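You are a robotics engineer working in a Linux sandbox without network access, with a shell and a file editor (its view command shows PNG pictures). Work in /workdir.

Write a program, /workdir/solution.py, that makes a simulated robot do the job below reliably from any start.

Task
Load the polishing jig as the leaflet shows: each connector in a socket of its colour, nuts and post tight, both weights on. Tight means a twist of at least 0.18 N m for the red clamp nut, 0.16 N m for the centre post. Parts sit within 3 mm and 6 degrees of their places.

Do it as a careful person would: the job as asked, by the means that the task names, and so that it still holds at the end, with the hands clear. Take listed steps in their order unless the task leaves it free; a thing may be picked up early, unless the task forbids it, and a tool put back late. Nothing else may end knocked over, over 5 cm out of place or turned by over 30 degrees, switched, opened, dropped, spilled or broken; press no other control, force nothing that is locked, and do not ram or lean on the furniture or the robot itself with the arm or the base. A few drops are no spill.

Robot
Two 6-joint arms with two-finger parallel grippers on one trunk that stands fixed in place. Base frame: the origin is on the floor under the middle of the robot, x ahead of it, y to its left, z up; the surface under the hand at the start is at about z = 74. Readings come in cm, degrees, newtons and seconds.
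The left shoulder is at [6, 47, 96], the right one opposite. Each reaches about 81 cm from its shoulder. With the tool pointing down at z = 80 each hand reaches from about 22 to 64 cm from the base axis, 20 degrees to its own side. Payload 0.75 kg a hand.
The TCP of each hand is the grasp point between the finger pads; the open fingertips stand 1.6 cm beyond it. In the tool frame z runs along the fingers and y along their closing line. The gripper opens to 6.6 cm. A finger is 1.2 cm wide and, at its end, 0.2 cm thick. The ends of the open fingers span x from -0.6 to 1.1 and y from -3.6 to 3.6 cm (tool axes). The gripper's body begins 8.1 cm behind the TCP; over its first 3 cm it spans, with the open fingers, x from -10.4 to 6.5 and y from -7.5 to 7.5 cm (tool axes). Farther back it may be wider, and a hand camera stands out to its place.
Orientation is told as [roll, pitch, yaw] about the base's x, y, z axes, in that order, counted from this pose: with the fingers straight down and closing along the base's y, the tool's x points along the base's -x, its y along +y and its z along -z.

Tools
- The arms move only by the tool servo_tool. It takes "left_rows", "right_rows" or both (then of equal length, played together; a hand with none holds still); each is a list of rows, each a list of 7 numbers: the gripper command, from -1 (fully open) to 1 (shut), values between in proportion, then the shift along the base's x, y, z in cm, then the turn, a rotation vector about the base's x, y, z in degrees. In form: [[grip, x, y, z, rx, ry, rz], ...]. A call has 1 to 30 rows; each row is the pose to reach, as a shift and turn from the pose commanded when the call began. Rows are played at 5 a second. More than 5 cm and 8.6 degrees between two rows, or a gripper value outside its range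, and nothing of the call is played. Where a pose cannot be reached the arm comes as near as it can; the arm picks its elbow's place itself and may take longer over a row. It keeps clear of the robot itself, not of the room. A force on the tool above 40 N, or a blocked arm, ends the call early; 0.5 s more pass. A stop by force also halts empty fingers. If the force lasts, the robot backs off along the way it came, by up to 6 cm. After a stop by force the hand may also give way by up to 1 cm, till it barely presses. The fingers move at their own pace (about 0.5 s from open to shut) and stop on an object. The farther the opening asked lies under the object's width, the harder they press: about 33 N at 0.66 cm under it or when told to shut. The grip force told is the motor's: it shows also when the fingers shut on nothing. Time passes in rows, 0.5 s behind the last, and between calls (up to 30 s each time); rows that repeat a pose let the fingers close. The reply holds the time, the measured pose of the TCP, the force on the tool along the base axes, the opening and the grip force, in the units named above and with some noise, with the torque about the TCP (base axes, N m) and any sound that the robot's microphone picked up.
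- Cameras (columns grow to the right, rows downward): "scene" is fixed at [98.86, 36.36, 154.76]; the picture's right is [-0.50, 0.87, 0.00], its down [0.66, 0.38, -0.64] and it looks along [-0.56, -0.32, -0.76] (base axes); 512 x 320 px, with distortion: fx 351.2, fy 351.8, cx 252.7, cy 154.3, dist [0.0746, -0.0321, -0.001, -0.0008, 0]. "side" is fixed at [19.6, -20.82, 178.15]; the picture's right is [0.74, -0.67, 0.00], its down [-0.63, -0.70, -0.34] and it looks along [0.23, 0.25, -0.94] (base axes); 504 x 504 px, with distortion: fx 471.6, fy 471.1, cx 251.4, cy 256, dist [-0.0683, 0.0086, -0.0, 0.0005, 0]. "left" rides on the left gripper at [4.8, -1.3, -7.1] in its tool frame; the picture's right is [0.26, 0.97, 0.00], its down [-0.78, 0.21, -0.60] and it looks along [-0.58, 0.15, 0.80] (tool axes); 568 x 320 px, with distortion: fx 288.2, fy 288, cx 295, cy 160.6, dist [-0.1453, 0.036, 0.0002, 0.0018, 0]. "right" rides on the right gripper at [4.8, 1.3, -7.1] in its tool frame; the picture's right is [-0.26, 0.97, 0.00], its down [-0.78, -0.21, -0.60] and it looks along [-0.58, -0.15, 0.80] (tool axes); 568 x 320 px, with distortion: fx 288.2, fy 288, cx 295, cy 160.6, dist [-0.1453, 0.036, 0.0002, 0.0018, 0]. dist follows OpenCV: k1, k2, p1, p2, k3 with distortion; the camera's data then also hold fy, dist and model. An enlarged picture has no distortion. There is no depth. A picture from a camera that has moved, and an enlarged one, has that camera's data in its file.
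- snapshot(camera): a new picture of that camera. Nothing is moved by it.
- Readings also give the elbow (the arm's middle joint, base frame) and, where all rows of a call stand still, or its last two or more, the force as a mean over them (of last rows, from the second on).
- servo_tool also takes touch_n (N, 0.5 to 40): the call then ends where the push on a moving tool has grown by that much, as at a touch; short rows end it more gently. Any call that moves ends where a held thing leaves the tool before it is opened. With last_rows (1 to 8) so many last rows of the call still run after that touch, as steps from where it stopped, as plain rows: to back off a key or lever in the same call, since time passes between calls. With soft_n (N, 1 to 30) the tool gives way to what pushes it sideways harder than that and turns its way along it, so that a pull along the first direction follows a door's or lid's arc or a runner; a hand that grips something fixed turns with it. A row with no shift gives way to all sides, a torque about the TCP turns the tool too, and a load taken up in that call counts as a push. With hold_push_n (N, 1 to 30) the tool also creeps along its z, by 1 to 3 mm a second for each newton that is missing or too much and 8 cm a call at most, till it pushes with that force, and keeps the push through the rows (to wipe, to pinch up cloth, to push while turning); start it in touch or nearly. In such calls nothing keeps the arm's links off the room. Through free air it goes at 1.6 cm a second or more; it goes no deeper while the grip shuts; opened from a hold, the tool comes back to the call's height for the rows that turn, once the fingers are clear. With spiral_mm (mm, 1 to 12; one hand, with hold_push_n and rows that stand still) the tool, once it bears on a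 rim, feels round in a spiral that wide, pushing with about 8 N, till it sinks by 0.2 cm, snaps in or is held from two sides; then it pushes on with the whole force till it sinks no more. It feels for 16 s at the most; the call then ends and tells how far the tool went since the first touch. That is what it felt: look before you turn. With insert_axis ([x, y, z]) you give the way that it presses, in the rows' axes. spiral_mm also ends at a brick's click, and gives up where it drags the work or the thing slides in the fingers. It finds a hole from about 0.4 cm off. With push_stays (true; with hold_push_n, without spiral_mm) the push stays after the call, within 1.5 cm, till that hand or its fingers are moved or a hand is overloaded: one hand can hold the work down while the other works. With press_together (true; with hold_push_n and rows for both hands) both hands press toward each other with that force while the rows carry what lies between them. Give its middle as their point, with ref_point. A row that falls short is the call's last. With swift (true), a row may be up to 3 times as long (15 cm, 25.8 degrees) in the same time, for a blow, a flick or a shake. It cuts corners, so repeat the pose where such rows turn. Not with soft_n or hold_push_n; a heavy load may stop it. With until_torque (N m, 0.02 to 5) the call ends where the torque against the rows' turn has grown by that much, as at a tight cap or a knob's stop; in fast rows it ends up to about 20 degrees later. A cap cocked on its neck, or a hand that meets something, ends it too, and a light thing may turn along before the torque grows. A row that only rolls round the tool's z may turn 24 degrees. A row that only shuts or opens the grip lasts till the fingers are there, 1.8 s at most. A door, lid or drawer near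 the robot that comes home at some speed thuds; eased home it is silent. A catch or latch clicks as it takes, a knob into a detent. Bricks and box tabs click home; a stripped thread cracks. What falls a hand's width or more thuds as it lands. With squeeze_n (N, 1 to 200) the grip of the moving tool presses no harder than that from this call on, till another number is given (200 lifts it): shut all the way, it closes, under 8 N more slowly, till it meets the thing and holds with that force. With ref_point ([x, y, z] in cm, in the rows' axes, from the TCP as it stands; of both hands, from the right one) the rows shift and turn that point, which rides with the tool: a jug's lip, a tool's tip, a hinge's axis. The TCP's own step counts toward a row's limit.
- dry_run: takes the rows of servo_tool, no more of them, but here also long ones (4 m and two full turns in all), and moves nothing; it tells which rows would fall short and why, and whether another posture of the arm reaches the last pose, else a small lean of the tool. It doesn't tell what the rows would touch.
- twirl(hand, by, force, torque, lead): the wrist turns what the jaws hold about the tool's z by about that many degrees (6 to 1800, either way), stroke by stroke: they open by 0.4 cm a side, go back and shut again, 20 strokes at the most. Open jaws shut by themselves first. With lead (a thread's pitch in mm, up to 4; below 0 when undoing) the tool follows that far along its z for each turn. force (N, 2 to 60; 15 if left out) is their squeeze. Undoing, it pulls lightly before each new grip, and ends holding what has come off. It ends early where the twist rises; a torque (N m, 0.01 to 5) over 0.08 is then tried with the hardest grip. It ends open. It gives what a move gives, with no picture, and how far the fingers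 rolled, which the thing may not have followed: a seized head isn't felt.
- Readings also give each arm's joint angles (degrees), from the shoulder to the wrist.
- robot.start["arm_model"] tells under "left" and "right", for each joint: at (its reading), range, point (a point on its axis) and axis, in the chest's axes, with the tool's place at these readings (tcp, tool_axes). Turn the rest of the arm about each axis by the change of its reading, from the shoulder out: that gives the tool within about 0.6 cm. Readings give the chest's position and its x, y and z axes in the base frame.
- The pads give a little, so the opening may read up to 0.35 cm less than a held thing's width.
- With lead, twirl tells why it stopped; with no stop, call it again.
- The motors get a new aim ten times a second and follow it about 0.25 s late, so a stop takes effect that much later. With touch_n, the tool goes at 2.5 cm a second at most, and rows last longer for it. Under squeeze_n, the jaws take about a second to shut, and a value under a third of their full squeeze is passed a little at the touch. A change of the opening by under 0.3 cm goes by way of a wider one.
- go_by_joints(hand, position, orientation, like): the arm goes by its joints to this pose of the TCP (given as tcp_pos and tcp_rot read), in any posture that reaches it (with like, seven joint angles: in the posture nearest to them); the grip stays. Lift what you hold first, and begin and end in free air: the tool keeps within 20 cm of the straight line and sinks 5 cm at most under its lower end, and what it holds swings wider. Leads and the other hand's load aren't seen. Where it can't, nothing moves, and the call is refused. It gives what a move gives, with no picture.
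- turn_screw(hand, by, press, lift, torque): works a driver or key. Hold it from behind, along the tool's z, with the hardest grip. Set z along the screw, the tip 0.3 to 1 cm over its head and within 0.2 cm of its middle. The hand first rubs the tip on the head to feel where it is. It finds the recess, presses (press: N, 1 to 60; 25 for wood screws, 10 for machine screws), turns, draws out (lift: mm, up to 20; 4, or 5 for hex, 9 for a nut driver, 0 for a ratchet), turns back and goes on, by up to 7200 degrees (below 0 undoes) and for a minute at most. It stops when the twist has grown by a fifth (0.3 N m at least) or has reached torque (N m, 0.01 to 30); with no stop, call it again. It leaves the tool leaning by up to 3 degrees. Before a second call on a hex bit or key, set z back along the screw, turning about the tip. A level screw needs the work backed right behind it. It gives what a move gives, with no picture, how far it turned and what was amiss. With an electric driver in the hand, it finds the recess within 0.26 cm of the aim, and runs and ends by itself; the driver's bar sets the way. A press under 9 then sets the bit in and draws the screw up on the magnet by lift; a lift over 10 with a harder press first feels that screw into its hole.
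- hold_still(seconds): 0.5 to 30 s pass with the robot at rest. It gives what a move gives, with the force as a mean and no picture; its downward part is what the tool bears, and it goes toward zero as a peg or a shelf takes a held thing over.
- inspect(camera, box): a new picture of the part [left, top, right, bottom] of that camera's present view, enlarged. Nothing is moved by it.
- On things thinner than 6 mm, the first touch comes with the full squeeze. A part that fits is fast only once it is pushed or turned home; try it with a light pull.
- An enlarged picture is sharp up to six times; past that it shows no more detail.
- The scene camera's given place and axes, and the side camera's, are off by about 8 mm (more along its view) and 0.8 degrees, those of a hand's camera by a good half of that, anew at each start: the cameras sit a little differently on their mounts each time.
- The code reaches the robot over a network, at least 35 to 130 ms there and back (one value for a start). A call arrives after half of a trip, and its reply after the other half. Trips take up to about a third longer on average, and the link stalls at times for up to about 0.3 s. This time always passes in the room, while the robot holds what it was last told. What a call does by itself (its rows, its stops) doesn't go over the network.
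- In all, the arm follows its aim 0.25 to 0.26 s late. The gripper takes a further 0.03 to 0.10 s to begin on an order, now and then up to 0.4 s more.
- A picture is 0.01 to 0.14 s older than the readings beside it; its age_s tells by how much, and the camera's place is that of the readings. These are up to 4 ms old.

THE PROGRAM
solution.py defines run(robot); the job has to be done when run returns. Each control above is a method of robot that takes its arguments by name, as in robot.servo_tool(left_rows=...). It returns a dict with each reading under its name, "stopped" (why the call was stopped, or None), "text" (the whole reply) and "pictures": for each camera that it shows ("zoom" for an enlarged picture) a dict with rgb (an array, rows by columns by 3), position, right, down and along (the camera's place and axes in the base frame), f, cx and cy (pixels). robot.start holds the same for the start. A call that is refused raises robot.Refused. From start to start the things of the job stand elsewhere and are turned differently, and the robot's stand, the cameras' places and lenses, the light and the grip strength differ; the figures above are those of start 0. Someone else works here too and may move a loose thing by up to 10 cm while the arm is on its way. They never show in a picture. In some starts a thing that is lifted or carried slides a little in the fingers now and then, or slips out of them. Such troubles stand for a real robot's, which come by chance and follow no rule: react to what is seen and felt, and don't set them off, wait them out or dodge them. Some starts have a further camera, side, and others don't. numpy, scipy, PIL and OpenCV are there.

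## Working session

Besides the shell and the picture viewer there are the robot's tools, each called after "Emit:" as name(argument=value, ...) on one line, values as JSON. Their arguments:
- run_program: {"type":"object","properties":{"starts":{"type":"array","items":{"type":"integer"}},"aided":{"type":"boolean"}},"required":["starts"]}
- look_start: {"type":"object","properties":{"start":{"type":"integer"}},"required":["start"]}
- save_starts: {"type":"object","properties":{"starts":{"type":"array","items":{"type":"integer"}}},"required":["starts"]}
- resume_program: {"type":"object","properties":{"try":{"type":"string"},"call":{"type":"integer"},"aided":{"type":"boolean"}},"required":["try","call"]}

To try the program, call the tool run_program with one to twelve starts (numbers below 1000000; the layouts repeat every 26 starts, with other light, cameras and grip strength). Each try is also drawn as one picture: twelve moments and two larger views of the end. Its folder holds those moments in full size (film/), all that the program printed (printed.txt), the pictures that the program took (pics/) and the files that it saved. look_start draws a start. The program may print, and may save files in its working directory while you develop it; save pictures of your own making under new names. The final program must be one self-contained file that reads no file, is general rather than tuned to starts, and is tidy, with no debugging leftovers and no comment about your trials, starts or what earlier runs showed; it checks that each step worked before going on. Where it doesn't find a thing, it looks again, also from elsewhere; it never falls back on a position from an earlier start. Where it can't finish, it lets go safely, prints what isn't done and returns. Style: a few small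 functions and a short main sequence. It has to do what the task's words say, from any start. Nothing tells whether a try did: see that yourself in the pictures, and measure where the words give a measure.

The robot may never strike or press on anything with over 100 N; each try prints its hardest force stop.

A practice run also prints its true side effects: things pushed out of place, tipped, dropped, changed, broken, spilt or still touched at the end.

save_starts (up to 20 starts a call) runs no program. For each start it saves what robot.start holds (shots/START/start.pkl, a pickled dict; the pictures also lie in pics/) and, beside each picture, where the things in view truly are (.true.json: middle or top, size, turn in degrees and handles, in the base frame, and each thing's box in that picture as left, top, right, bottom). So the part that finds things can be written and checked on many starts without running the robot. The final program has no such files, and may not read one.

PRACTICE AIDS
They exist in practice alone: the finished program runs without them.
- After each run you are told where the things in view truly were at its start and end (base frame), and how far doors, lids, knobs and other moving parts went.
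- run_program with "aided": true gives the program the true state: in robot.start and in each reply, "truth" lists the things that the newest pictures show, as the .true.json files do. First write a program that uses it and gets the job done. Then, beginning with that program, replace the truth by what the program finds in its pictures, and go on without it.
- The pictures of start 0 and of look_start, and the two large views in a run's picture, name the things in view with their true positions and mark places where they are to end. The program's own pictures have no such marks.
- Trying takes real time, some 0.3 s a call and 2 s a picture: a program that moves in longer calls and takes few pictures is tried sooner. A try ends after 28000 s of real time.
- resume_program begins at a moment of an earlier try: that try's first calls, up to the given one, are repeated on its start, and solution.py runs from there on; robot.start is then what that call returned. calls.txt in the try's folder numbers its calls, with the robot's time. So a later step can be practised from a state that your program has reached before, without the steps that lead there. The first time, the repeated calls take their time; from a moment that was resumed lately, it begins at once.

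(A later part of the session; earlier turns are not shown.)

Emit:
run_program(starts=[15,18,19,20,21,22,24,29,33,37,43,49], aided=true)

```text
start 15: the program ran to its end; ended at 2473 s after 1626 calls; force stops 0; side effects: none; picture: runs/030_start15/film.png
truly, at the start (base frame, cm): blue stub connector middle [52.2, 19.8, 76.9], turned -122.0 degrees; blue stub connector middle [53.7, 14.7, 76.9], turned -122.0 degrees; clamp bar middle [44.2, 2.4, 74.4], turned -92.0 degrees; beige stub connector middle [50.3, 16.8, 76.9], turned -122.0 degrees; beige stub connector middle [57.5, 20.8, 76.9], turned -122.0 degrees; clamp bar middle [43.1, -8.1, 74.4], turned -128.0 degrees; teal stub connector middle [54.1, 22.9, 76.9], turned -122.0 degrees; teal stub connector middle [55.6, 17.7, 76.9], turned -122.0 degrees; clamp bar middle [66.8, -8.4, 74.4], turned -71.0 degrees; ring weight middle [66.6, -19.5, 74.7], turned -112.0 degrees; ring weight middle [50.5, -47.7, 74.7], turned -102.0 degrees; red clamp nut middle [62.4, 5.3, 75.4], turned 62.0 degrees; red clamp nut middle [36.0, -17.2, 75.4], turned 97.0 degrees; red clamp nut middle [75.1, -50.0, 75.4], turned 176.0 degrees; centre post middle [60.0, -35.6, 79.8], turned 144.0 degrees; jig plate middle [56.0, -8.0, 77.5], turned -90.0 degrees
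truly, at the end (base frame, cm): blue stub connector middle [59.8, -9.9, 78.5], turned -91.0 degrees; blue stub connector middle [59.9, -6.2, 78.5], turned 89.0 degrees; clamp bar middle [54.1, -4.7, 79.1], turned -150.0 degrees; beige stub connector middle [55.8, -3.8, 78.5], turned -151.0 degrees; beige stub connector middle [52.5, -5.6, 78.5], turned -151.0 degrees; clamp bar middle [59.9, -8.0, 79.1], turned -90.0 degrees; teal stub connector middle [52.5, -10.3, 78.5], turned 149.0 degrees; teal stub connector middle [55.7, -12.2, 78.5], turned 149.0 degrees; clamp bar middle [54.0, -11.2, 79.1], turned -33.0 degrees; ring weight middle [56.1, -8.0, 86.1], turned -95.0 degrees; ring weight middle [56.1, -8.0, 84.7], turned -132.0 degrees; red clamp nut middle [54.0, -11.3, 80.9], turned -97.0 degrees; red clamp nut middle [59.8, -8.1, 80.9], turned 1.0 degrees; red clamp nut middle [54.2, -4.7, 80.9], turned -149.0 degrees; centre post middle [56.0, -8.0, 82.0], turned -148.0 degrees; nut board middle [49.5, -31.5, 74.6], turned -90.0 degrees
c1356 Trouble with the centre post: it slipped out.
c1621 The jig is loaded.
c1626 cpu 137 pics 495

start 18: the program ran to its end; ended at 4562 s after 2590 calls; force stops 0; side effects: none; picture: runs/030_start18/film.png
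truly, at the start (base frame, cm): blue stub connector middle [49.6, 15.6, 76.9], turned -101.0 degrees; blue stub connector middle [52.9, 11.3, 76.9], turned -101.0 degrees; clamp bar middle [33.1, 6.4, 74.4], turned 174.0 degrees; beige stub connector middle [48.9, 12.0, 76.9], turned -101.0 degrees; beige stub connector middle [54.2, 18.4, 76.9], turned -101.0 degrees; clamp bar middle [56.2, 27.3, 74.4], turned -73.0 degrees; teal stub connector middle [50.3, 19.1, 76.9], turned -101.0 degrees; teal stub connector middle [53.5, 14.8, 76.9], turned -101.0 degrees; clamp bar middle [62.7, -11.7, 74.4], turned 19.0 degrees; ring weight middle [73.3, -35.0, 74.7], turned 159.0 degrees; ring weight middle [57.4, -35.8, 74.7], turned 27.0 degrees; red clamp nut middle [50.8, -40.3, 75.4], turned 127.0 degrees; red clamp nut middle [31.7, -21.7, 75.4], turned 30.0 degrees; red clamp nut middle [31.1, -15.6, 75.4], turned 130.0 degrees; centre post middle [37.1, -2.4, 79.8], turned 10.0 degrees; nut board middle [44.5, -26.5, 74.6], turned -90.0 degrees
truly, at the end (base frame, cm): blue stub connector middle [54.7, -4.9, 78.5], turned -91.0 degrees; blue stub connector middle [54.8, -1.2, 78.5], turned -90.0 degrees; clamp bar middle [49.2, 0.3, 79.1], turned -151.0 degrees; beige stub connector middle [50.8, 1.2, 78.5], turned -151.0 degrees; beige stub connector middle [47.5, -0.6, 78.5], turned 29.0 degrees; clamp bar middle [49.1, -6.3, 79.1], turned -31.0 degrees; teal stub connector middle [47.5, -5.3, 78.5], turned 149.0 degrees; teal stub connector middle [50.7, -7.2, 78.5], turned -31.0 degrees; clamp bar middle [54.8, -3.0, 79.1], turned 90.0 degrees; ring weight middle [51.0, -2.9, 84.7], turned -145.0 degrees; ring weight middle [57.4, -35.8, 74.7], turned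 27.0 degrees; red clamp nut middle [54.8, -3.1, 80.9], turned 81.0 degrees; red clamp nut middle [49.0, -6.3, 80.9], turned -140.0 degrees; red clamp nut middle [49.2, 0.3, 80.9], turned 17.0 degrees; centre post middle [51.0, -3.0, 82.0], turned -12.0 degrees
c696 Trouble with a beige connector: it would not go on.
c1861 Trouble with the upper weight: no such part was found.
c2010 Trouble with the upper weight: no such part was found.
c2155 Trouble with the upper weight: no such part was found.
c2300 Trouble with the upper weight: no such part was found.
c2445 Trouble with the upper weight: no such part was found.
c2590 Trouble with the upper weight: no such part was found.
c2590 Stopped by dev
c2590 cpu 226 pics 981

start 19: the program ran to its end; ended at 2141 s after 1398 calls; force stops 0; side effects: none; picture: runs/030_start19/film.png
truly, at the start (base frame, cm): blue stub connector middle [42.3, 24.5, 76.9], turned -84.0 degrees; blue stub connector middle [46.7, 21.3, 76.9], turned -84.0 degrees; clamp bar middle [61.7, 20.5, 74.4], turned 14.0 degrees; beige stub connector middle [42.7, 20.9, 76.9], turned -84.0 degrees; beige stub connector middle [45.9, 28.5, 76.9], turned -84.0 degrees; clamp bar middle [40.3, 13.6, 74.4], turned -41.0 degrees; teal stub connector middle [42.0, 28.1, 76.9], turned -84.0 degrees; teal stub connector middle [46.3, 24.9, 76.9], turned -84.0 degrees; clamp bar middle [35.6, 1.6, 74.4], turned -143.0 degrees; ring weight middle [61.1, 11.6, 74.7], turned 162.0 degrees; ring weight middle [51.3, -29.1, 74.7], turned -10.0 degrees; red clamp nut middle [63.4, -4.4, 75.4], turned -129.0 degrees; red clamp nut middle [28.2, -25.1, 75.4], turned 13.0 degrees; red clamp nut middle [58.5, -30.6, 75.4], turned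 112.0 degrees; centre post middle [43.8, -42.8, 79.8], turned -157.0 degrees; connector rack middle [44.3, 24.7, 74.7], turned -84.0 degrees
truly, at the end (base frame, cm): blue stub connector middle [54.8, 0.1, 78.5], turned 89.0 degrees; blue stub connector middle [54.9, 3.8, 78.5], turned -91.0 degrees; clamp bar middle [54.9, 2.0, 79.1], turned -91.0 degrees; beige stub connector middle [47.5, 4.4, 78.5], turned 29.0 degrees; beige stub connector middle [50.8, 6.3, 78.5], turned 29.0 degrees; clamp bar middle [49.2, 5.4, 79.1], turned 29.0 degrees; teal stub connector middle [50.7, -2.2, 78.5], turned -31.0 degrees; teal stub connector middle [47.5, -0.3, 78.5], turned -31.0 degrees; clamp bar middle [49.1, -1.2, 79.1], turned -30.0 degrees; ring weight middle [51.0, 2.0, 86.1], turned 146.0 degrees; ring weight middle [51.0, 2.0, 84.7], turned -72.0 degrees; red clamp nut middle [49.0, -1.3, 80.9], turned -178.0 degrees; red clamp nut middle [49.2, 5.3, 80.9], turned -100.0 degrees; red clamp nut middle [54.8, 1.9, 80.9], turned 61.0 degrees; centre post middle [51.0, 2.0, 82.0], turned -179.0 degrees; connector rack middle [43.7, 24.8, 74.7], turned -85.0 degrees
c1393 The jig is loaded.
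c1398 cpu 116 pics 462

start 20: the program ran to its end; ended at 701 s after 431 calls; force stops 0; side effects: none; picture: runs/030_start20/film.png
truly, at the start (base frame, cm): blue stub connector middle [56.5, 21.0, 76.9], turned -62.0 degrees; blue stub connector middle [61.8, 19.7, 76.9], turned -62.0 degrees; clamp bar middle [38.8, 14.8, 74.4], turned 54.0 degrees; beige stub connector middle [58.2, 17.9, 76.9], turned -62.0 degrees; beige stub connector middle [58.4, 26.1, 76.9], turned -62.0 degrees; clamp bar middle [53.4, 43.9, 74.4], turned -128.0 degrees; teal stub connector middle [54.8, 24.2, 76.9], turned -62.0 degrees; teal stub connector middle [60.1, 22.9, 76.9], turned -62.0 degrees; clamp bar middle [36.4, 4.8, 74.4], turned -122.0 degrees; ring weight middle [54.3, -40.2, 74.7], turned 107.0 degrees; ring weight middle [62.7, -19.9, 74.7], turned 4.0 degrees; red clamp nut middle [27.7, -25.4, 75.4], turned -117.0 degrees; red clamp nut middle [50.9, -31.2, 75.4], turned 163.0 degrees; red clamp nut middle [53.7, -23.9, 75.4], turned -130.0 degrees; centre post middle [60.5, -9.3, 79.8], turned -52.0 degrees; jig plate middle [51.0, 2.0, 77.5], turned -90.0 degrees
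truly, at the end (base frame, cm): blue stub connector middle [54.8, 3.9, 78.5], turned -90.0 degrees; blue stub connector middle [54.8, 0.1, 78.5], turned -90.0 degrees; clamp bar middle [38.8, 14.8, 74.4], turned 54.0 degrees; beige stub connector middle [47.4, 4.3, 78.5], turned 29.0 degrees; beige stub connector middle [50.7, 6.2, 78.5], turned 30.0 degrees; clamp bar middle [53.4, 43.9, 74.4], turned -128.0 degrees; teal stub connector middle [55.8, 23.5, 76.9], turned -67.0 degrees; teal stub connector middle [60.4, 22.0, 76.9], turned -66.0 degrees; clamp bar middle [36.4, 4.8, 74.4], turned -122.0 degrees; ring weight middle [54.3, -40.2, 74.7], turned 107.0 degrees; ring weight middle [62.7, -19.9, 74.7], turned 4.0 degrees; red clamp nut middle [27.7, -25.4, 75.4], turned -117.0 degrees; red clamp nut middle [50.9, -31.2, 75.4], turned 163.0 degrees; red clamp nut middle [53.7, -23.9, 75.4], turned -130.0 degrees; centre post middle [60.5, -9.3, 79.8], turned -52.0 degrees; connector rack middle [58.6, 21.2, 74.7], turned -66.0 degrees
c295 Trouble with a teal connector: the part is not where it was.
c318 Trouble with a teal connector: the part is not where it was.
c341 Trouble with a teal connector: the part is not where it was.
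c363 Trouble with a teal connector: the part is not where it was.
c386 Trouble with a teal connector: the part is not where it was.
c408 Trouble with a teal connector: the part is not where it was.
c431 Trouble with a teal connector: the part is not where it was.
c431 Stopped by dev
c431 cpu 65 pics 195

start 21: the program ran to its end; ended at 4186 s after 2936 calls; force stops 0; side effects: none; picture: runs/030_start21/film.png
truly, at the start (base frame, cm): blue stub connector middle [36.1, 7.6, 76.9], turned -81.0 degrees; blue stub connector middle [40.6, 4.7, 76.9], turned -81.0 degrees; clamp bar middle [57.8, 4.8, 74.4], turned 12.0 degrees; beige stub connector middle [36.6, 4.1, 76.9], turned -81.0 degrees; beige stub connector middle [39.4, 11.8, 76.9], turned -81.0 degrees; clamp bar middle [49.9, 16.7, 74.4], turned -39.0 degrees; teal stub connector middle [35.5, 11.2, 76.9], turned -81.0 degrees; teal stub connector middle [40.0, 8.3, 76.9], turned -81.0 degrees; clamp bar middle [40.9, 19.2, 74.4], turned -45.0 degrees; ring weight middle [33.6, -8.5, 74.7], turned -107.0 degrees; ring weight middle [63.4, -42.1, 74.7], turned -84.0 degrees; red clamp nut middle [65.3, -51.2, 75.4], turned 59.0 degrees; red clamp nut middle [52.1, -40.3, 75.4], turned -77.0 degrees; red clamp nut middle [54.5, -47.3, 75.4], turned -96.0 degrees; centre post middle [56.1, -19.8, 79.8], turned -174.0 degrees; connector rack middle [38.0, 7.9, 74.7], turned -81.0 degrees
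truly, at the end (base frame, cm): blue stub connector middle [54.9, -6.2, 78.5], turned -93.0 degrees; blue stub connector middle [54.7, -9.9, 78.5], turned -91.0 degrees; clamp bar middle [49.1, -11.2, 79.1], turned -30.0 degrees; beige stub connector middle [50.8, -3.8, 78.5], turned -151.0 degrees; beige stub connector middle [47.5, -5.6, 78.5], turned -151.0 degrees; clamp bar middle [49.2, -4.7, 79.1], turned -152.0 degrees; teal stub connector middle [47.5, -10.3, 78.5], turned 149.0 degrees; teal stub connector middle [50.7, -12.2, 78.5], turned -31.0 degrees; clamp bar middle [54.8, -8.0, 79.1], turned -93.0 degrees; ring weight middle [33.6, -8.5, 74.7], turned -107.0 degrees; ring weight middle [63.4, -42.1, 74.7], turned -84.0 degrees; red clamp nut middle [49.1, -11.3, 80.9], turned -12.0 degrees; red clamp nut middle [54.8, -8.1, 80.9], turned 9.0 degrees; red clamp nut middle [49.2, -4.7, 80.9], turned -147.0 degrees; centre post middle [56.1, -19.8, 79.8], turned -174.0 degrees; jig plate middle [51.0, -8.0, 77.5], turned -91.0 degrees
c878 Trouble with the nut at the blue connectors: it did not get tight.
c1469 Trouble with the nut at the teal connectors: it did not get tight.
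c1836 Trouble with the nut at the teal connectors: it did not get tight.
c2201 Trouble with the nut at the teal connectors: it did not get tight.
c2569 Trouble with the nut at the teal connectors: it did not get tight.
c2936 Trouble with the nut at the teal connectors: it did not get tight.
c2936 Stopped by dev
c2936 cpu 164 pics 522

start 22: the program ran to its end; ended at 2070 s after 1382 calls; force stops 0; side effects: none; picture: runs/030_start22/film.png
truly, at the start (base frame, cm): blue stub connector middle [49.4, 16.8, 76.9], turned -82.0 degrees; blue stub connector middle [53.8, 13.7, 76.9], turned -82.0 degrees; clamp bar middle [69.1, 28.1, 74.4], turned 104.0 degrees; beige stub connector middle [49.9, 13.2, 76.9], turned -82.0 degrees; beige stub connector middle [52.9, 20.9, 76.9], turned -82.0 degrees; clamp bar middle [40.9, 25.8, 74.4], turned -158.0 degrees; teal stub connector middle [48.9, 20.3, 76.9], turned -82.0 degrees; teal stub connector middle [53.4, 17.3, 76.9], turned -82.0 degrees; clamp bar middle [59.4, 33.1, 74.4], turned -63.0 degrees; ring weight middle [35.7, -31.2, 74.7], turned 79.0 degrees; ring weight middle [63.5, -25.3, 74.7], turned -12.0 degrees; red clamp nut middle [61.2, -17.6, 75.4], turned 175.0 degrees; red clamp nut middle [52.8, -35.1, 75.4], turned 78.0 degrees; red clamp nut middle [42.9, -40.1, 75.4], turned 103.0 degrees; centre post middle [62.0, -5.3, 79.8], turned 165.0 degrees; nut board middle [44.5, -26.5, 74.6], turned -90.0 degrees
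truly, at the end (base frame, cm): blue stub connector middle [54.8, -4.9, 78.5], turned -91.0 degrees; blue stub connector middle [54.8, -1.2, 78.5], turned -91.0 degrees; clamp bar middle [49.0, -6.3, 79.1], turned 149.0 degrees; beige stub connector middle [47.5, -0.6, 78.5], turned 29.0 degrees; beige stub connector middle [50.8, 1.2, 78.5], turned -151.0 degrees; clamp bar middle [54.8, -3.0, 79.1], turned 91.0 degrees; teal stub connector middle [47.4, -5.3, 78.5], turned -31.0 degrees; teal stub connector middle [50.6, -7.2, 78.5], turned -31.0 degrees; clamp bar middle [49.2, 0.3, 79.1], turned -151.0 degrees; ring weight middle [51.0, -2.9, 84.7], turned 3.0 degrees; ring weight middle [51.1, -3.0, 86.1], turned 17.0 degrees; red clamp nut middle [49.0, -6.3, 80.9], turned 129.0 degrees; red clamp nut middle [49.2, 0.3, 80.9], turned 28.0 degrees; red clamp nut middle [54.8, -3.1, 80.9], turned 36.0 degrees; centre post middle [51.0, -3.0, 82.0], turned -150.0 degrees; nut board middle [44.5, -26.5, 74.6], turned -90.0 degrees
c1377 The jig is loaded.
c1382 cpu 134 pics 430

start 24: the program ran to its end; ended at 2600 s after 1898 calls; force stops 0; side effects: none; picture: runs/030_start24/film.png
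truly, at the start (base frame, cm): blue stub connector middle [53.1, 24.1, 76.9], turned -116.0 degrees; blue stub connector middle [55.2, 19.1, 76.9], turned -116.0 degrees; clamp bar middle [35.5, 17.1, 74.4], turned 157.0 degrees; beige stub connector middle [51.6, 20.8, 76.9], turned -116.0 degrees; beige stub connector middle [58.3, 25.6, 76.9], turned -116.0 degrees; clamp bar middle [46.1, 11.8, 74.4], turned 174.0 degrees; teal stub connector middle [54.7, 27.3, 76.9], turned -116.0 degrees; teal stub connector middle [56.7, 22.3, 76.9], turned -116.0 degrees; clamp bar middle [64.1, 8.9, 74.4], turned 119.0 degrees; ring weight middle [58.0, -35.1, 74.7], turned 23.0 degrees; ring weight middle [66.4, -36.0, 74.7], turned -15.0 degrees; red clamp nut middle [42.1, -42.0, 75.4], turned -90.0 degrees; red clamp nut middle [37.4, -16.3, 75.4], turned 47.0 degrees; red clamp nut middle [65.3, -20.3, 75.4], turned 32.0 degrees; centre post middle [35.4, -10.3, 79.8], turned -13.0 degrees; nut board middle [43.1, -28.8, 74.6], turned -103.0 degrees
truly, at the end (base frame, cm): blue stub connector middle [59.8, -4.9, 78.5], turned -91.0 degrees; blue stub connector middle [59.9, -1.2, 78.5], turned -89.0 degrees; clamp bar middle [54.2, 0.3, 79.1], turned -152.0 degrees; beige stub connector middle [52.5, -0.6, 78.5], turned -151.0 degrees; beige stub connector middle [55.8, 1.2, 78.5], turned -151.0 degrees; clamp bar middle [59.9, -3.0, 79.1], turned -89.0 degrees; teal stub connector middle [52.4, -5.3, 78.5], turned 149.0 degrees; teal stub connector middle [55.6, -7.2, 78.5], turned 149.0 degrees; clamp bar middle [53.9, -6.3, 79.1], turned 148.0 degrees; ring weight middle [56.0, -3.0, 84.7], turned 8.0 degrees; ring weight middle [56.0, -2.9, 86.1], turned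 -23.0 degrees; red clamp nut middle [54.0, -6.3, 80.9], turned 131.0 degrees; red clamp nut middle [59.8, -3.1, 80.9], turned -37.0 degrees; red clamp nut middle [54.2, 0.3, 80.9], turned 9.0 degrees; centre post middle [56.0, -3.0, 82.0], turned -81.0 degrees; connector rack middle [55.1, 23.1, 74.7], turned -116.0 degrees
c1453 Trouble with the nut at the teal connectors: the part is not where it was.
c1892 The jig is loaded.
c1898 cpu 159 pics 589

start 29: the program ran to its end; ended at 2328 s after 1638 calls; force stops 0; side effects: none; picture: runs/030_start29/film.png
truly, at the start (base frame, cm): blue stub connector middle [41.8, 20.0, 76.9], turned -77.0 degrees; blue stub connector middle [46.5, 17.4, 76.9], turned -77.0 degrees; clamp bar middle [65.0, 38.8, 74.4], turned -33.0 degrees; beige stub connector middle [42.6, 16.5, 76.9], turned -77.0 degrees; beige stub connector middle [44.9, 24.4, 76.9], turned -77.0 degrees; clamp bar middle [69.1, 27.1, 74.4], turned -9.0 degrees; teal stub connector middle [41.0, 23.5, 76.9], turned -77.0 degrees; teal stub connector middle [45.7, 20.9, 76.9], turned -77.0 degrees; clamp bar middle [38.7, 31.8, 74.4], turned -169.0 degrees; ring weight middle [67.1, -34.6, 74.7], turned 143.0 degrees; ring weight middle [47.6, -39.6, 74.7], turned 2.0 degrees; red clamp nut middle [41.8, 4.8, 75.4], turned -64.0 degrees; red clamp nut middle [57.1, -9.8, 75.4], turned -64.0 degrees; red clamp nut middle [62.5, -9.1, 75.4], turned -78.0 degrees; centre post middle [55.1, -43.9, 79.8], turned -111.0 degrees; nut board middle [49.5, -21.5, 74.6], turned -90.0 degrees
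truly, at the end (base frame, cm): blue stub connector middle [59.8, 0.1, 78.5], turned -91.0 degrees; blue stub connector middle [59.9, 3.9, 78.5], turned -91.0 degrees; clamp bar middle [54.2, 5.3, 79.1], turned -153.0 degrees; beige stub connector middle [55.8, 6.2, 78.5], turned -151.0 degrees; beige stub connector middle [52.5, 4.4, 78.5], turned 29.0 degrees; clamp bar middle [54.0, -1.2, 79.1], turned -30.0 degrees; teal stub connector middle [55.7, -2.2, 78.5], turned -31.0 degrees; teal stub connector middle [52.4, -0.2, 78.5], turned -31.0 degrees; clamp bar middle [59.9, 1.9, 79.1], turned -92.0 degrees; ring weight middle [56.1, 2.0, 86.1], turned 143.0 degrees; ring weight middle [56.0, 2.1, 84.7], turned -28.0 degrees; red clamp nut middle [59.8, 1.9, 80.9], turned -118.0 degrees; red clamp nut middle [54.2, 5.3, 80.9], turned -93.0 degrees; red clamp nut middle [54.0, -1.3, 80.9], turned -88.0 degrees; centre post middle [56.0, 2.0, 82.0], turned 2.0 degrees; connector rack middle [44.0, 20.2, 74.7], turned -76.0 degrees
c1633 The jig is loaded.
c1638 cpu 116 pics 530

start 33: the program ran to its end; ended at 2049 s after 1306 calls; force stops 0; side effects: none; picture: runs/030_start33/film.png
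truly, at the start (base frame, cm): blue stub connector middle [45.9, 24.6, 76.9], turned -70.0 degrees; blue stub connector middle [50.9, 22.5, 76.9], turned -70.0 degrees; clamp bar middle [66.5, 26.7, 74.4], turned -176.0 degrees; beige stub connector middle [47.2, 21.2, 76.9], turned -70.0 degrees; beige stub connector middle [48.5, 29.3, 76.9], turned -70.0 degrees; clamp bar middle [65.2, 10.1, 74.4], turned -16.0 degrees; teal stub connector middle [44.7, 28.0, 76.9], turned -70.0 degrees; teal stub connector middle [49.7, 25.9, 76.9], turned -70.0 degrees; clamp bar middle [40.2, 1.1, 74.4], turned -73.0 degrees; ring weight middle [61.0, -12.8, 74.7], turned -147.0 degrees; ring weight middle [55.3, -23.9, 74.7], turned -88.0 degrees; red clamp nut middle [48.4, -26.4, 75.4], turned 167.0 degrees; red clamp nut middle [33.5, -27.3, 76.0], turned 180.0 degrees; red clamp nut middle [33.4, -9.1, 75.4], turned -170.0 degrees; centre post middle [58.4, -34.5, 79.8], turned -146.0 degrees; nut board middle [35.1, -21.7, 74.6], turned -117.0 degrees
truly, at the end (base frame, cm): blue stub connector middle [54.8, 0.1, 78.5], turned -91.0 degrees; blue stub connector middle [54.8, 3.8, 78.5], turned -91.0 degrees; clamp bar middle [54.8, 2.0, 79.1], turned 90.0 degrees; beige stub connector middle [47.5, 4.4, 78.5], turned 30.0 degrees; beige stub connector middle [50.8, 6.3, 78.5], turned 29.0 degrees; clamp bar middle [49.1, -1.2, 79.1], turned -32.0 degrees; teal stub connector middle [50.7, -2.2, 78.5], turned 149.0 degrees; teal stub connector middle [47.5, -0.3, 78.5], turned -31.0 degrees; clamp bar middle [49.1, 5.3, 79.1], turned 31.0 degrees; ring weight middle [51.1, 2.0, 86.1], turned -164.0 degrees; ring weight middle [51.1, 2.1, 84.7], turned -115.0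 degrees; red clamp nut middle [49.0, -1.3, 80.9], turned -153.0 degrees; red clamp nut middle [49.2, 5.3, 80.9], turned 90.0 degrees; red clamp nut middle [54.8, 1.9, 80.9], turned -147.0 degrees; centre post middle [51.0, 2.0, 82.0], turned -47.0 degrees; nut board middle [35.1, -21.7, 74.6], turned -117.0 degrees
c1049 Trouble with the centre post: it slipped out.
c1301 The jig is loaded.
c1306 cpu 111 pics 423

start 37: the program ran to its end; ended at 2444 s after 1525 calls; force stops 0; side effects: none; picture: runs/030_start37/film.png
truly, at the start (base frame, cm): blue stub connector middle [47.1, 13.7, 76.9], turned -104.0 degrees; blue stub connector middle [50.1, 9.2, 76.9], turned -104.0 degrees; clamp bar middle [67.2, 21.4, 74.4], turned 74.0 degrees; beige stub connector middle [46.2, 10.2, 76.9], turned -104.0 degrees; beige stub connector middle [51.8, 16.2, 76.9], turned -104.0 degrees; clamp bar middle [31.9, 12.4, 74.4], turned -12.0 degrees; teal stub connector middle [47.9, 17.2, 76.9], turned -104.0 degrees; teal stub connector middle [51.0, 12.7, 76.9], turned -104.0 degrees; clamp bar middle [60.9, -21.3, 74.4], turned 156.0 degrees; ring weight middle [52.8, -38.4, 74.7], turned 160.0 degrees; ring weight middle [70.0, -50.2, 74.7], turned 148.0 degrees; red clamp nut middle [62.3, 3.9, 75.4], turned -12.0 degrees; red clamp nut middle [62.0, -29.6, 75.4], turned -66.0 degrees; red clamp nut middle [61.2, -1.3, 75.4], turned 156.0 degrees; centre post middle [58.5, 8.8, 79.8], turned 171.0 degrees; nut board middle [44.5, -31.5, 74.6], turned -90.0 degrees
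truly, at the end (base frame, cm): blue stub connector middle [54.9, -6.2, 78.5], turned -91.0 degrees; blue stub connector middle [54.8, -9.9, 78.5], turned -91.0 degrees; clamp bar middle [49.0, -11.3, 79.1], turned 148.0 degrees; beige stub connector middle [50.8, -3.7, 78.5], turned -151.0 degrees; beige stub connector middle [47.5, -5.6, 78.5], turned -150.0 degrees; clamp bar middle [49.2, -4.6, 79.1], turned 30.0 degrees; teal stub connector middle [47.4, -10.3, 78.5], turned 149.0 degrees; teal stub connector middle [50.6, -12.2, 78.5], turned -32.0 degrees; clamp bar middle [54.9, -8.1, 79.1], turned -91.0 degrees; ring weight middle [51.0, -7.9, 84.7], turned 143.0 degrees; ring weight middle [51.0, -7.9, 86.1], turned -137.0 degrees; red clamp nut middle [49.0, -11.3, 80.9], turned -43.0 degrees; red clamp nut middle [49.2, -4.7, 80.9], turned -99.0 degrees; red clamp nut middle [54.8, -8.1, 80.9], turned 125.0 degrees; centre post middle [51.0, -8.0, 82.0], turned 86.0 degrees; nut board middle [44.5, -31.5, 74.6], turned -90.0 degrees
c1519 The jig is loaded.
c1525 cpu 131 pics 474

start 43: the program ran to its end; ended at 2934 s after 1950 calls; force stops 0; side effects: none; picture: runs/030_start43/film.png
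truly, at the start (base frame, cm): blue stub connector middle [52.1, 19.9, 76.9], turned -96.0 degrees; blue stub connector middle [55.7, 15.9, 76.9], turned -96.0 degrees; clamp bar middle [62.0, 18.4, 74.4], turned -96.0 degrees; beige stub connector middle [51.7, 16.3, 76.9], turned -96.0 degrees; beige stub connector middle [56.4, 23.0, 76.9], turned -96.0 degrees; clamp bar middle [42.5, 16.6, 74.4], turned -1.0 degrees; teal stub connector middle [52.4, 23.5, 76.9], turned -96.0 degrees; teal stub connector middle [56.1, 19.5, 76.9], turned -96.0 degrees; clamp bar middle [49.5, 35.1, 74.4], turned -114.0 degrees; ring weight middle [39.3, -12.7, 74.7], turned -149.0 degrees; ring weight middle [40.0, -25.8, 74.7], turned -24.0 degrees; red clamp nut middle [55.6, -42.1, 75.4], turned -82.0 degrees; red clamp nut middle [65.5, -15.5, 75.4], turned 8.0 degrees; red clamp nut middle [55.1, -21.3, 75.8], turned -148.0 degrees; centre post middle [41.2, 0.3, 79.8], turned -71.0 degrees; nut board middle [49.6, -24.4, 74.6], turned -96.0 degrees
truly, at the end (base frame, cm): blue stub connector middle [59.7, -4.9, 78.5], turned 89.0 degrees; blue stub connector middle [59.8, -1.2, 78.5], turned -91.0 degrees; clamp bar middle [54.1, -6.2, 79.1], turned -31.0 degrees; beige stub connector middle [55.8, 1.3, 78.5], turned -151.0 degrees; beige stub connector middle [52.5, -0.6, 78.5], turned -151.0 degrees; clamp bar middle [54.2, 0.4, 79.1], turned 28.0 degrees; teal stub connector middle [52.4, -5.3, 78.5], turned 149.0 degrees; teal stub connector middle [55.7, -7.2, 78.5], turned 149.0 degrees; clamp bar middle [59.7, -3.1, 79.1], turned 88.0 degrees; ring weight middle [56.0, -2.9, 86.1], turned -107.0 degrees; ring weight middle [56.0, -2.9, 84.7], turned -112.0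 degrees; red clamp nut middle [59.8, -3.1, 80.9], turned -119.0 degrees; red clamp nut middle [54.2, 0.3, 80.9], turned 26.0 degrees; red clamp nut middle [54.0, -6.3, 80.9], turned -2.0 degrees; centre post middle [56.0, -3.0, 82.0], turned -24.0 degrees; nut board middle [49.6, -24.4, 74.6], turned -96.0 degrees
c1541 Trouble with the nut at the teal connectors: the fingers missed it.
c1844 Trouble with the lower weight: the arm was stopped in row 21 (right hand): the held thing left the tool; the commanded pose is now the measured one.
c1945 The jig is loaded.
c1950 cpu 208 pics 595

start 49: the program ran to its end; ended at 2354 s after 1463 calls; force stops 0; side effects: none; picture: runs/030_start49/film.png
truly, at the start (base frame, cm): blue stub connector middle [50.5, 23.9, 76.9], turned -93.0 degrees; blue stub connector middle [54.2, 20.1, 76.9], turned -93.0 degrees; clamp bar middle [39.3, 4.8, 74.4], turned 137.0 degrees; beige stub connector middle [50.3, 20.3, 76.9], turned -93.0 degrees; beige stub connector middle [54.7, 27.2, 76.9], turned -93.0 degrees; clamp bar middle [61.1, 36.4, 74.4], turned 160.0 degrees; teal stub connector middle [50.7, 27.5, 76.9], turned -93.0 degrees; teal stub connector middle [54.5, 23.7, 76.9], turned -93.0 degrees; clamp bar middle [36.0, 10.9, 74.4], turned -22.0 degrees; ring weight middle [59.4, -23.9, 74.7], turned -127.0 degrees; ring weight middle [70.6, -21.3, 74.7], turned -139.0 degrees; red clamp nut middle [36.7, -8.2, 75.4], turned 91.0 degrees; red clamp nut middle [35.1, -27.0, 75.4], turned -18.0 degrees; red clamp nut middle [55.0, -12.6, 75.7], turned 169.0 degrees; centre post middle [38.2, -16.1, 79.8], turned 145.0 degrees; connector rack middle [52.5, 23.8, 74.7], turned -93.0 degrees
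truly, at the end (base frame, cm): blue stub connector middle [59.8, 0.1, 78.5], turned 90.0 degrees; blue stub connector middle [59.8, 3.8, 78.5], turned -91.0 degrees; clamp bar middle [54.2, 5.3, 79.1], turned -151.0 degrees; beige stub connector middle [52.5, 4.4, 78.5], turned -151.0 degrees; beige stub connector middle [55.8, 6.2, 78.5], turned -150.0 degrees; clamp bar middle [54.1, -1.3, 79.1], turned 151.0 degrees; teal stub connector middle [52.4, -0.3, 78.5], turned -31.0 degrees; teal stub connector middle [55.7, -2.2, 78.5], turned -31.0 degrees; clamp bar middle [59.8, 2.0, 79.1], turned 90.0 degrees; ring weight middle [56.1, 2.1, 84.7], turned -154.0 degrees; ring weight middle [56.1, 2.0, 86.1], turned -116.0 degrees; red clamp nut middle [59.8, 1.9, 80.9], turned 53.0 degrees; red clamp nut middle [54.2, 5.3, 80.9], turned -83.0 degrees; red clamp nut middle [54.0, -1.3, 80.9], turned -77.0 degrees; centre post middle [56.0, 2.0, 82.0], turned -178.0 degrees; nut board middle [49.5, -21.5, 74.6], turned -90.0 degrees
c994 Trouble with the nut at the teal connectors: the part is not where it was.
c1458 The jig is loaded.
c1463 cpu 146 pics 447
```

```bash
cd /workdir; ls; wc -l src/*; cat src/a_geo.py src/b_models.py
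```

```text
__pycache__
blob.bin
dev
mk.sh
pics
ranges.py
runs
sheet.py
shots
solution.py
src
start0
tmp
  208 src/a_geo.py
  122 src/b_models.py
  195 src/c_vision.py
  164 src/d_arm.py
  167 src/e_eye.py
  208 src/f_plan.py
   93 src/g_move.py
  275 src/h_survey.py
  318 src/i_skills.py
  125 src/j_main.py
 1875 total
"""Loads the polishing jig: connectors, clamp bars, nuts, centre post, ring weights.

Lengths are in cm, angles in degrees; poses are 4 x 4 matrices in the base frame.
"""
from collections import namedtuple
from contextlib import suppress
from functools import cache
from itertools import product

import cv2
import numpy as np
from scipy.spatial import ConvexHull, cKDTree
from scipy.spatial.transform import Rotation

TABLE = 74.0
UP = np.array([0.0, 0.0, 1.0])


# ---------------------------------------------------------------- poses

def pose(place=(0, 0, 0), turn=(0, 0, 0)):
    """The pose at a place, turned by a rotation vector."""
    T = np.eye(4)
    T[:3, :3] = cv2.Rodrigues(np.radians(np.asarray(turn, float)))[0]
    T[:3, 3] = place
    return T


def spin(axis, angle):
    """Turns about axis 0, 1 or 2, for one angle or an array of them."""
    a = np.radians(angle)
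    i, j = (axis + 1) % 3, (axis + 2) % 3
    T = np.broadcast_to(np.eye(4), np.shape(a) + (4, 4)).copy()
    T[..., i, i] = T[..., j, j] = np.cos(a)
    T[..., j, i], T[..., i, j] = np.sin(a), -np.sin(a)
    return T


def inv(T):
    return np.linalg.inv(T)


def norm(v):
    return np.linalg.norm(v, axis=-1)


def unit(v):
    return v / (norm(v)[..., None] + 1e-12)


def carry(T, points):
    """Points as one pose or an array of poses puts them."""
    points = np.asarray(points, float)
    return points @ np.swapaxes(T[..., :3, :3], -1, -2) + (T[..., None, :3, 3] if T.ndim > 2 else T[:3, 3])


def raised(T, height):
    return pose(UP * height) @ T


def nudge(T, step):
    """T shifted by step[:3] and turned about its own origin by step[3:], both along the base's axes."""
    out = pose(turn=step[3:]) @ T
    out[:3, 3] = T[:3, 3] + step[:3]
    return out


def gap(A, B):
    """The step that nudges B into A."""
    turn = Rotation.from_matrix(A[..., :3, :3] @ np.swapaxes(B[..., :3, :3], -1, -2)).as_rotvec(degrees=True)
    return np.concatenate([A[..., :3, 3] - B[..., :3, 3], turn], axis=-1)


def lever(arm):
    """Maps a small step about one point to the same step about a point that far from it."""
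    M = np.eye(6)
    M[:3, 3:] = np.radians(np.cross(np.eye(3), arm).T)
    return M


def spread(*sigmas):
    return np.diag(np.square(np.array(sigmas, float)))


def heading_of(v):
    return np.degrees(np.arctan2(v[1], v[0]))


def tilt_of(T):
    return np.degrees(np.arccos(np.clip(T[..., 2, 2], -1, 1)))


# ---------------------------------------------------------------- shapes

class Shape:
    """Convex solids with colours, and points along the edges that a camera can find."""

    def __init__(self, pitch=0.12):
        self.pitch = pitch
        self.planes, self.firsts, self.colours = np.zeros((0, 4)), [], np.zeros((0, 3))
        self.edges, self.rounds, self.skin = np.zeros((0, 7)), [], np.zeros((0, 3))

    def along(self, a, b, pitch):
        count = int(np.ceil(norm(b - a) / pitch))
        return a + np.outer((np.arange(count) + 0.5) / count, b - a)

    def outline(self, corners, drawn=False):
        """Edges through the corners; drawn ones lie flat on a face, as the rims of holes do."""
        corners = np.asarray(corners, float)
        for a, b in zip(corners, corners[1:]):
            points = self.along(a, b, self.pitch)
            self.edges = np.r_[self.edges, np.c_[points, np.tile(np.r_[unit(b - a), drawn], (len(points), 1))]]
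        return self

    def circle(self, x, y, z, radius, drawn=False):
        a = np.linspace(0, 2 * np.pi, max(int(2 * np.pi * radius / self.pitch), 16), endpoint=False)
        c, s, o = np.cos(a), np.sin(a), np.zeros(len(a))
        self.edges = np.r_[self.edges, np.c_[x + radius * c, y + radius * s, z + o, -s, c, o, o + drawn]]
        return self

    def solid(self, corners, colour, edged=True):
        corners = np.asarray(corners, float)
        hull = ConvexHull(corners)
        planes = hull.equations[np.unique(hull.equations.round(4) + 0.0, axis=0, return_index=True)[1]]
        self.firsts.append(len(self.planes))
        self.planes = np.r_[self.planes, planes]
        self.colours = np.r_[self.colours, np.tile(colour, (len(planes), 1))]
        for i, k in product(range(len(hull.simplices)), range(3)):
            j = hull.neighbors[i, k]
            bend = hull.equations[i, :3] @ hull.equations[j, :3]
            if i < j and bend < 0.99:
                a, b = corners[np.delete(hull.simplices[i], k)]
                self.skin = np.r_[self.skin, [a, b], self.along(a, b, max(0.4, 2 * self.pitch))]
                if edged:
                    self.outline([a, b])
        self.skin = np.unique(self.skin.round(2), axis=0)
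        self.low, self.high = self.skin.min(axis=0), self.skin.max(axis=0)
        return self

    def box(self, size, z0, colour, at=np.eye(4), edged=True):
        x, y, z = size
        return self.solid(carry(at, list(product((-x / 2, x / 2), (-y / 2, y / 2), (z0, z0 + z)))), colour, edged)

    def round(self, r0, z0, r1, z1, colour, x=0.0, y=0.0, rims=(True, True), sides=True):
        """A cylinder or cone that stands along z."""
        a = np.linspace(0, 2 * np.pi, 12 if max(r0, r1) < 0.7 else 20, endpoint=False)
        ends = ((r0, z0), (r1, z1))
        self.solid([(x + r * np.cos(t), y + r * np.sin(t), z) for r, z in ends for t in a], colour, False)
        for (r, z), rim in zip(ends, rims):
            if rim:
                self.circle(x, y, z, r)
        if sides:
            self.rounds.append((x, y, r0, z0, r1, z1))
        return self

    def contour(self, eye):
        """Edge points (place, direction, drawn) as seen from eye, with the flanks of round parts."""
        found = [self.edges]
        for x, y, r0, z0, r1, z1 in self.rounds:
            far = np.hypot(eye[0] - x, eye[1] - y)
            radius = r0 + (r1 - r0) * (eye[2] - z0) / (z1 - z0)
            if far > abs(radius) * 1.1:
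                for side in (-1, 1):
                    t = np.arctan2(eye[1] - y, eye[0] - x) + side * np.arccos(radius / far)
                    a, b = (np.array([x + r * np.cos(t), y + r * np.sin(t), z]) for r, z in ((r0, z0), (r1, z1)))
                    points = self.along(a, b, self.pitch)
                    found.append(np.c_[points, np.tile(np.r_[unit(b - a), 0], (len(points), 1))])
        return np.concatenate(found)

    def cast(self, eye, rays):
        """For each ray from eye: how far along it the shape is met (inf for never), and on which plane."""
        slope = (rays @ self.planes[:, :3].T).astype(np.float32)
        slope[slope == 0] = 1e-9
        t = -(self.planes @ np.r_[eye, 1]).astype(np.float32) / slope
        entering = np.where(slope < 0, t, -np.inf)
        enter = np.maximum.reduceat(entering, self.firsts, axis=1)
        leave = np.minimum.reduceat(np.where(slope > 0, t, np.inf), self.firsts, axis=1)
        depth = np.where((enter < leave) & (enter > 0), enter, np.inf).min(axis=1)
        return depth, (entering == depth[:, None]).argmax(axis=1)

    def clearance(self, points):
        """How far each point lies outside the shape, at least (negative inside)."""
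        outside = np.maximum(self.low - points, points - self.high)
        outside = np.maximum(np.maximum(outside[..., 0], outside[..., 1]), outside[..., 2])
        near = outside < 2
        beyond = points[near] @ self.planes[:, :3].T + self.planes[:, 3]
        outside[near] = np.maximum(np.maximum.reduceat(beyond, self.firsts, axis=1).min(axis=1), outside[near])
        return outside


class Thing:
    """A shape at a pose T. One that has a base moves with it."""

    def __init__(self, shape, T, kind=None, base=None):
        self.shape, self.kind, self.base, self.cleared = shape, kind, base, False
        self.T = T

    @property
    def T(self):
        return self.base.T @ self.local if self.base else self.local

    @T.setter
    def T(self, T):
        self.local = inv(self.base.T) @ T if self.base else T

    def rest_on(self, base):
        T, self.base = self.T, base
        self.T = T


# ---------------------------------------------------------------- the things of the job

GREEN, WHITE = np.array([0.23, 0.5, 0.39]), np.array([0.85, 0.85, 0.83])
BLACK, RED, GOLD = np.array([0.14, 0.14, 0.15]), np.array([0.85, 0.1, 0.1]), np.array([0.9, 0.75, 0.3])
MIRROR = np.full(3, np.nan)
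PLASTIC = {"blue": np.array([0.15, 0.22, 0.8]), "beige": np.array([0.85, 0.73, 0.5]),
           "teal": np.array([0.1, 0.62, 0.62])}

PLATE_TOP = TABLE + 2.2
STATIONS = {colour: spin(2, 120 * k) @ pose((3.8, 0, 0)) @ spin(2, 90) for k, colour in enumerate(PLASTIC)}
SOCKETS = [pose((x, 0, 0)) for x in (-1.9, 1.9)]
HOLDERS = [pose((x, y, 0.6)) for x, y in product((-3.6, 0, 3.6), (-2, 2))]


def rectangle(x, y, z):
    return np.array([(-x, -y, z), (x, -y, z), (x, y, z), (-x, y, z), (-x, -y, z)]) * [0.5, 0.5, 1]


def jig_shape():
    """The plate in its nest; the origin is the middle of its top, with the blue station along x."""
    rim = [carry(spin(2, a), (6.4, 0, 0)) for a in range(30, 391, 60)]
    shape = Shape(0.15).solid([p - UP * z for p in rim[:6] for z in (0, 1.2)], WHITE, False).outline(rim)
    shape.box((15, 15, 1), -2.2, BLACK, edged=False).box((2.4, 19.6, 0.7), -2.2, BLACK, edged=False)
    for colour, station in STATIONS.items():
        for socket in SOCKETS:
            shape.box((1.57, 1.41, 1.1), 0, PLASTIC[colour], station @ socket)
            shape.outline(carry(station @ socket, rectangle(1.19, 1.03, 1.1)), drawn=True)
        x, y = station[:2, 3]
        shape.round(0.28, 0, 0.28, 3.78, MIRROR, x, y, (False, False)).circle(x, y, 3.87, 0.2, drawn=True)
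    return shape.round(0.39, 0, 0.39, 0.5, MIRROR, rims=(False, False))


def rack_shape():
    shape = Shape(0.15).box((12.3, 8.9, 0.6), 0, WHITE)
    for holder in HOLDERS:
        shape.box((1.62, 1.45, 0.8), 0, WHITE * 0.9, holder)
    return shape


def connector_shape(colour):
    shape = Shape(0.07).box((0.917, 0.755, 1.27), 0, colour).box((0.981, 0.811, 1.186), 1.27, colour)
    shape.round(0.265, 2.456, 0.265, 3.27, MIRROR, rims=(False, False))
    shape.round(0.265, 3.27, 0.154, 4.59, MIRROR, rims=(False, False))
    return shape.round(0.154, 4.59, 0.154, 4.6, WHITE, rims=(False, True), sides=False)


def bar_shape():
    shape = Shape(0.1).box((5.6, 1.8, 0.8), 0, BLACK)
    for (x, radius), z in product(((-1.9, 0.345), (0, 0.375), (1.9, 0.345)), (0, 0.8)):
        shape.circle(x, 0, z, radius, drawn=True)
    return shape


def nut_shape():
    shape = Shape(0.09).round(0.79, 0.02, 0.79, 0.22, RED).round(0.54, 0.22, 0.54, 1.87, RED, rims=(False, False))
    return shape.round(1.28, 1.87, 1.28, 2.8, RED).round(1.28, 2.8, 1.2, 2.9, RED, rims=(False, True), sides=False)


def post_shape():
    shape = Shape(0.12).round(0.89, 0, 0.89, 1.07, MIRROR).round(0.89, 1.07, 0.8, 1.22, MIRROR, rims=(False, True))
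    shape.round(0.8, 1.22, 0.8, 6.76, MIRROR, rims=(False, False)).round(1.49, 6.76, 1.49, 7.68, MIRROR)
    shape.round(1.49, 7.68, 1.38, 7.78, WHITE, rims=(False, True), sides=False)
    shape.round(0.48, 7.78, 0.48, 11.25, MIRROR, rims=(False, False))
    return shape.round(0.48, 11.25, 0.28, 11.6, MIRROR, rims=(False, True), sides=False)


def weight_shape():
    shape = Shape(0.14).round(2.39, 0.06, 2.39, 1.32, MIRROR, rims=(True, False))
    shape.round(2.39, 1.32, 2.36, 1.37, GOLD, rims=(False, True), sides=False)
    return shape.circle(0, 0, 1.37, 0.64, drawn=True).circle(0, 0, 0.06, 0.64, drawn=True)


def board_shape(length, width, pins):
    shape = Shape(0.2).box((length, width, 0.6), 0, WHITE)
    for x, radius, top in pins:
        shape.round(radius, 0.6, radius, top, WHITE, x, rims=(False, False), sides=False)
    return shape


def leaflet_shape():
    """The sheet and its prop; the origin is the middle of its lower edge."""
    face = [(15, -21, 26.6), (0, -21, 0), (0, 21, 0), (15, 21, 26.6)]
    return Shape(0.4).solid(face + [(19, y, z) for _, y, z in face], WHITE, False).outline(face)


STAND = Thing(Shape(0.5).box((30, 130, 10), 0, BLACK), pose((5, 0, TABLE)), "stand")
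SHAPES = {"jig": jig_shape(), "leaflet": leaflet_shape(), "rack": rack_shape(),
          "nut rest": board_shape(16.4, 4.8, [(x, 0.25, 1.3) for x in (-5.8, 0, 5.8)]),
          "post rest": board_shape(5, 5, [(0, 0.35, 1.6)]),
          "bar": bar_shape(), "nut": nut_shape(), "post": post_shape(), "weight": weight_shape(),
          **{name: connector_shape(colour) for name, colour in PLASTIC.items()}}


# ---------------------------------------------------------------- the gripper, in its tool frame

OPEN = 6.6
TIP = np.array([0.34, 0, 1.55])


@cache
def jaws(opening):
    """Both fingers at an opening, which is best rounded to a tenth of a millimetre."""
    tip = np.array([(x, y, TIP[2]) for x in (-0.17, 0.85) for y in (0, 0.16)])
    root = np.array([(-2.35, 0.605, -5.65), (-2.35, 3.0, -5.65), (1.97, 0.437, -3.65), (1.97, 2.27, -3.65)])
    slide = np.array([(x, y, z) for y in (0.5, 2.7)
                      for x, z in ((-2.4, -7.5), (-2.4, -5.6), (2, -3.65), (3.05, -4.8), (3.05, -5.8), (2, -7.5))])
    shape = Shape(0.08)
    for side in (-1, 1):
        ends, starts, carriage = ((part + (0, opening / 2, 0)) * (1, side, 1) for part in (tip, root, slide))
        shape.solid(np.r_[ends, starts], BLACK, False).solid(carriage, BLACK, False).outline(ends[[0, 2, 3, 1]])
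        for k in (0, 2, 3):
            shape.outline([ends[k], ends[k] + (starts[k] - ends[k]) * 3.5 / (ends[k, 2] - starts[k, 2])])
    return shape


def palm_shape(side):
    """Rail, wrist and both cameras."""
    shape = Shape(0.3).box((4.4, 15, 3.2), -10.6, BLACK, edged=False).box((6.5, 7, 13), -23, BLACK, edged=False)
    shape.box((5, 4.6, 4.4), -13.8, BLACK, pose((-7.9, 0, 0)), False)
    return shape.box((4.6, 2.2, 2.2), -8.8, BLACK, pose((4.3, 1.4 * side, 0)), False)
```

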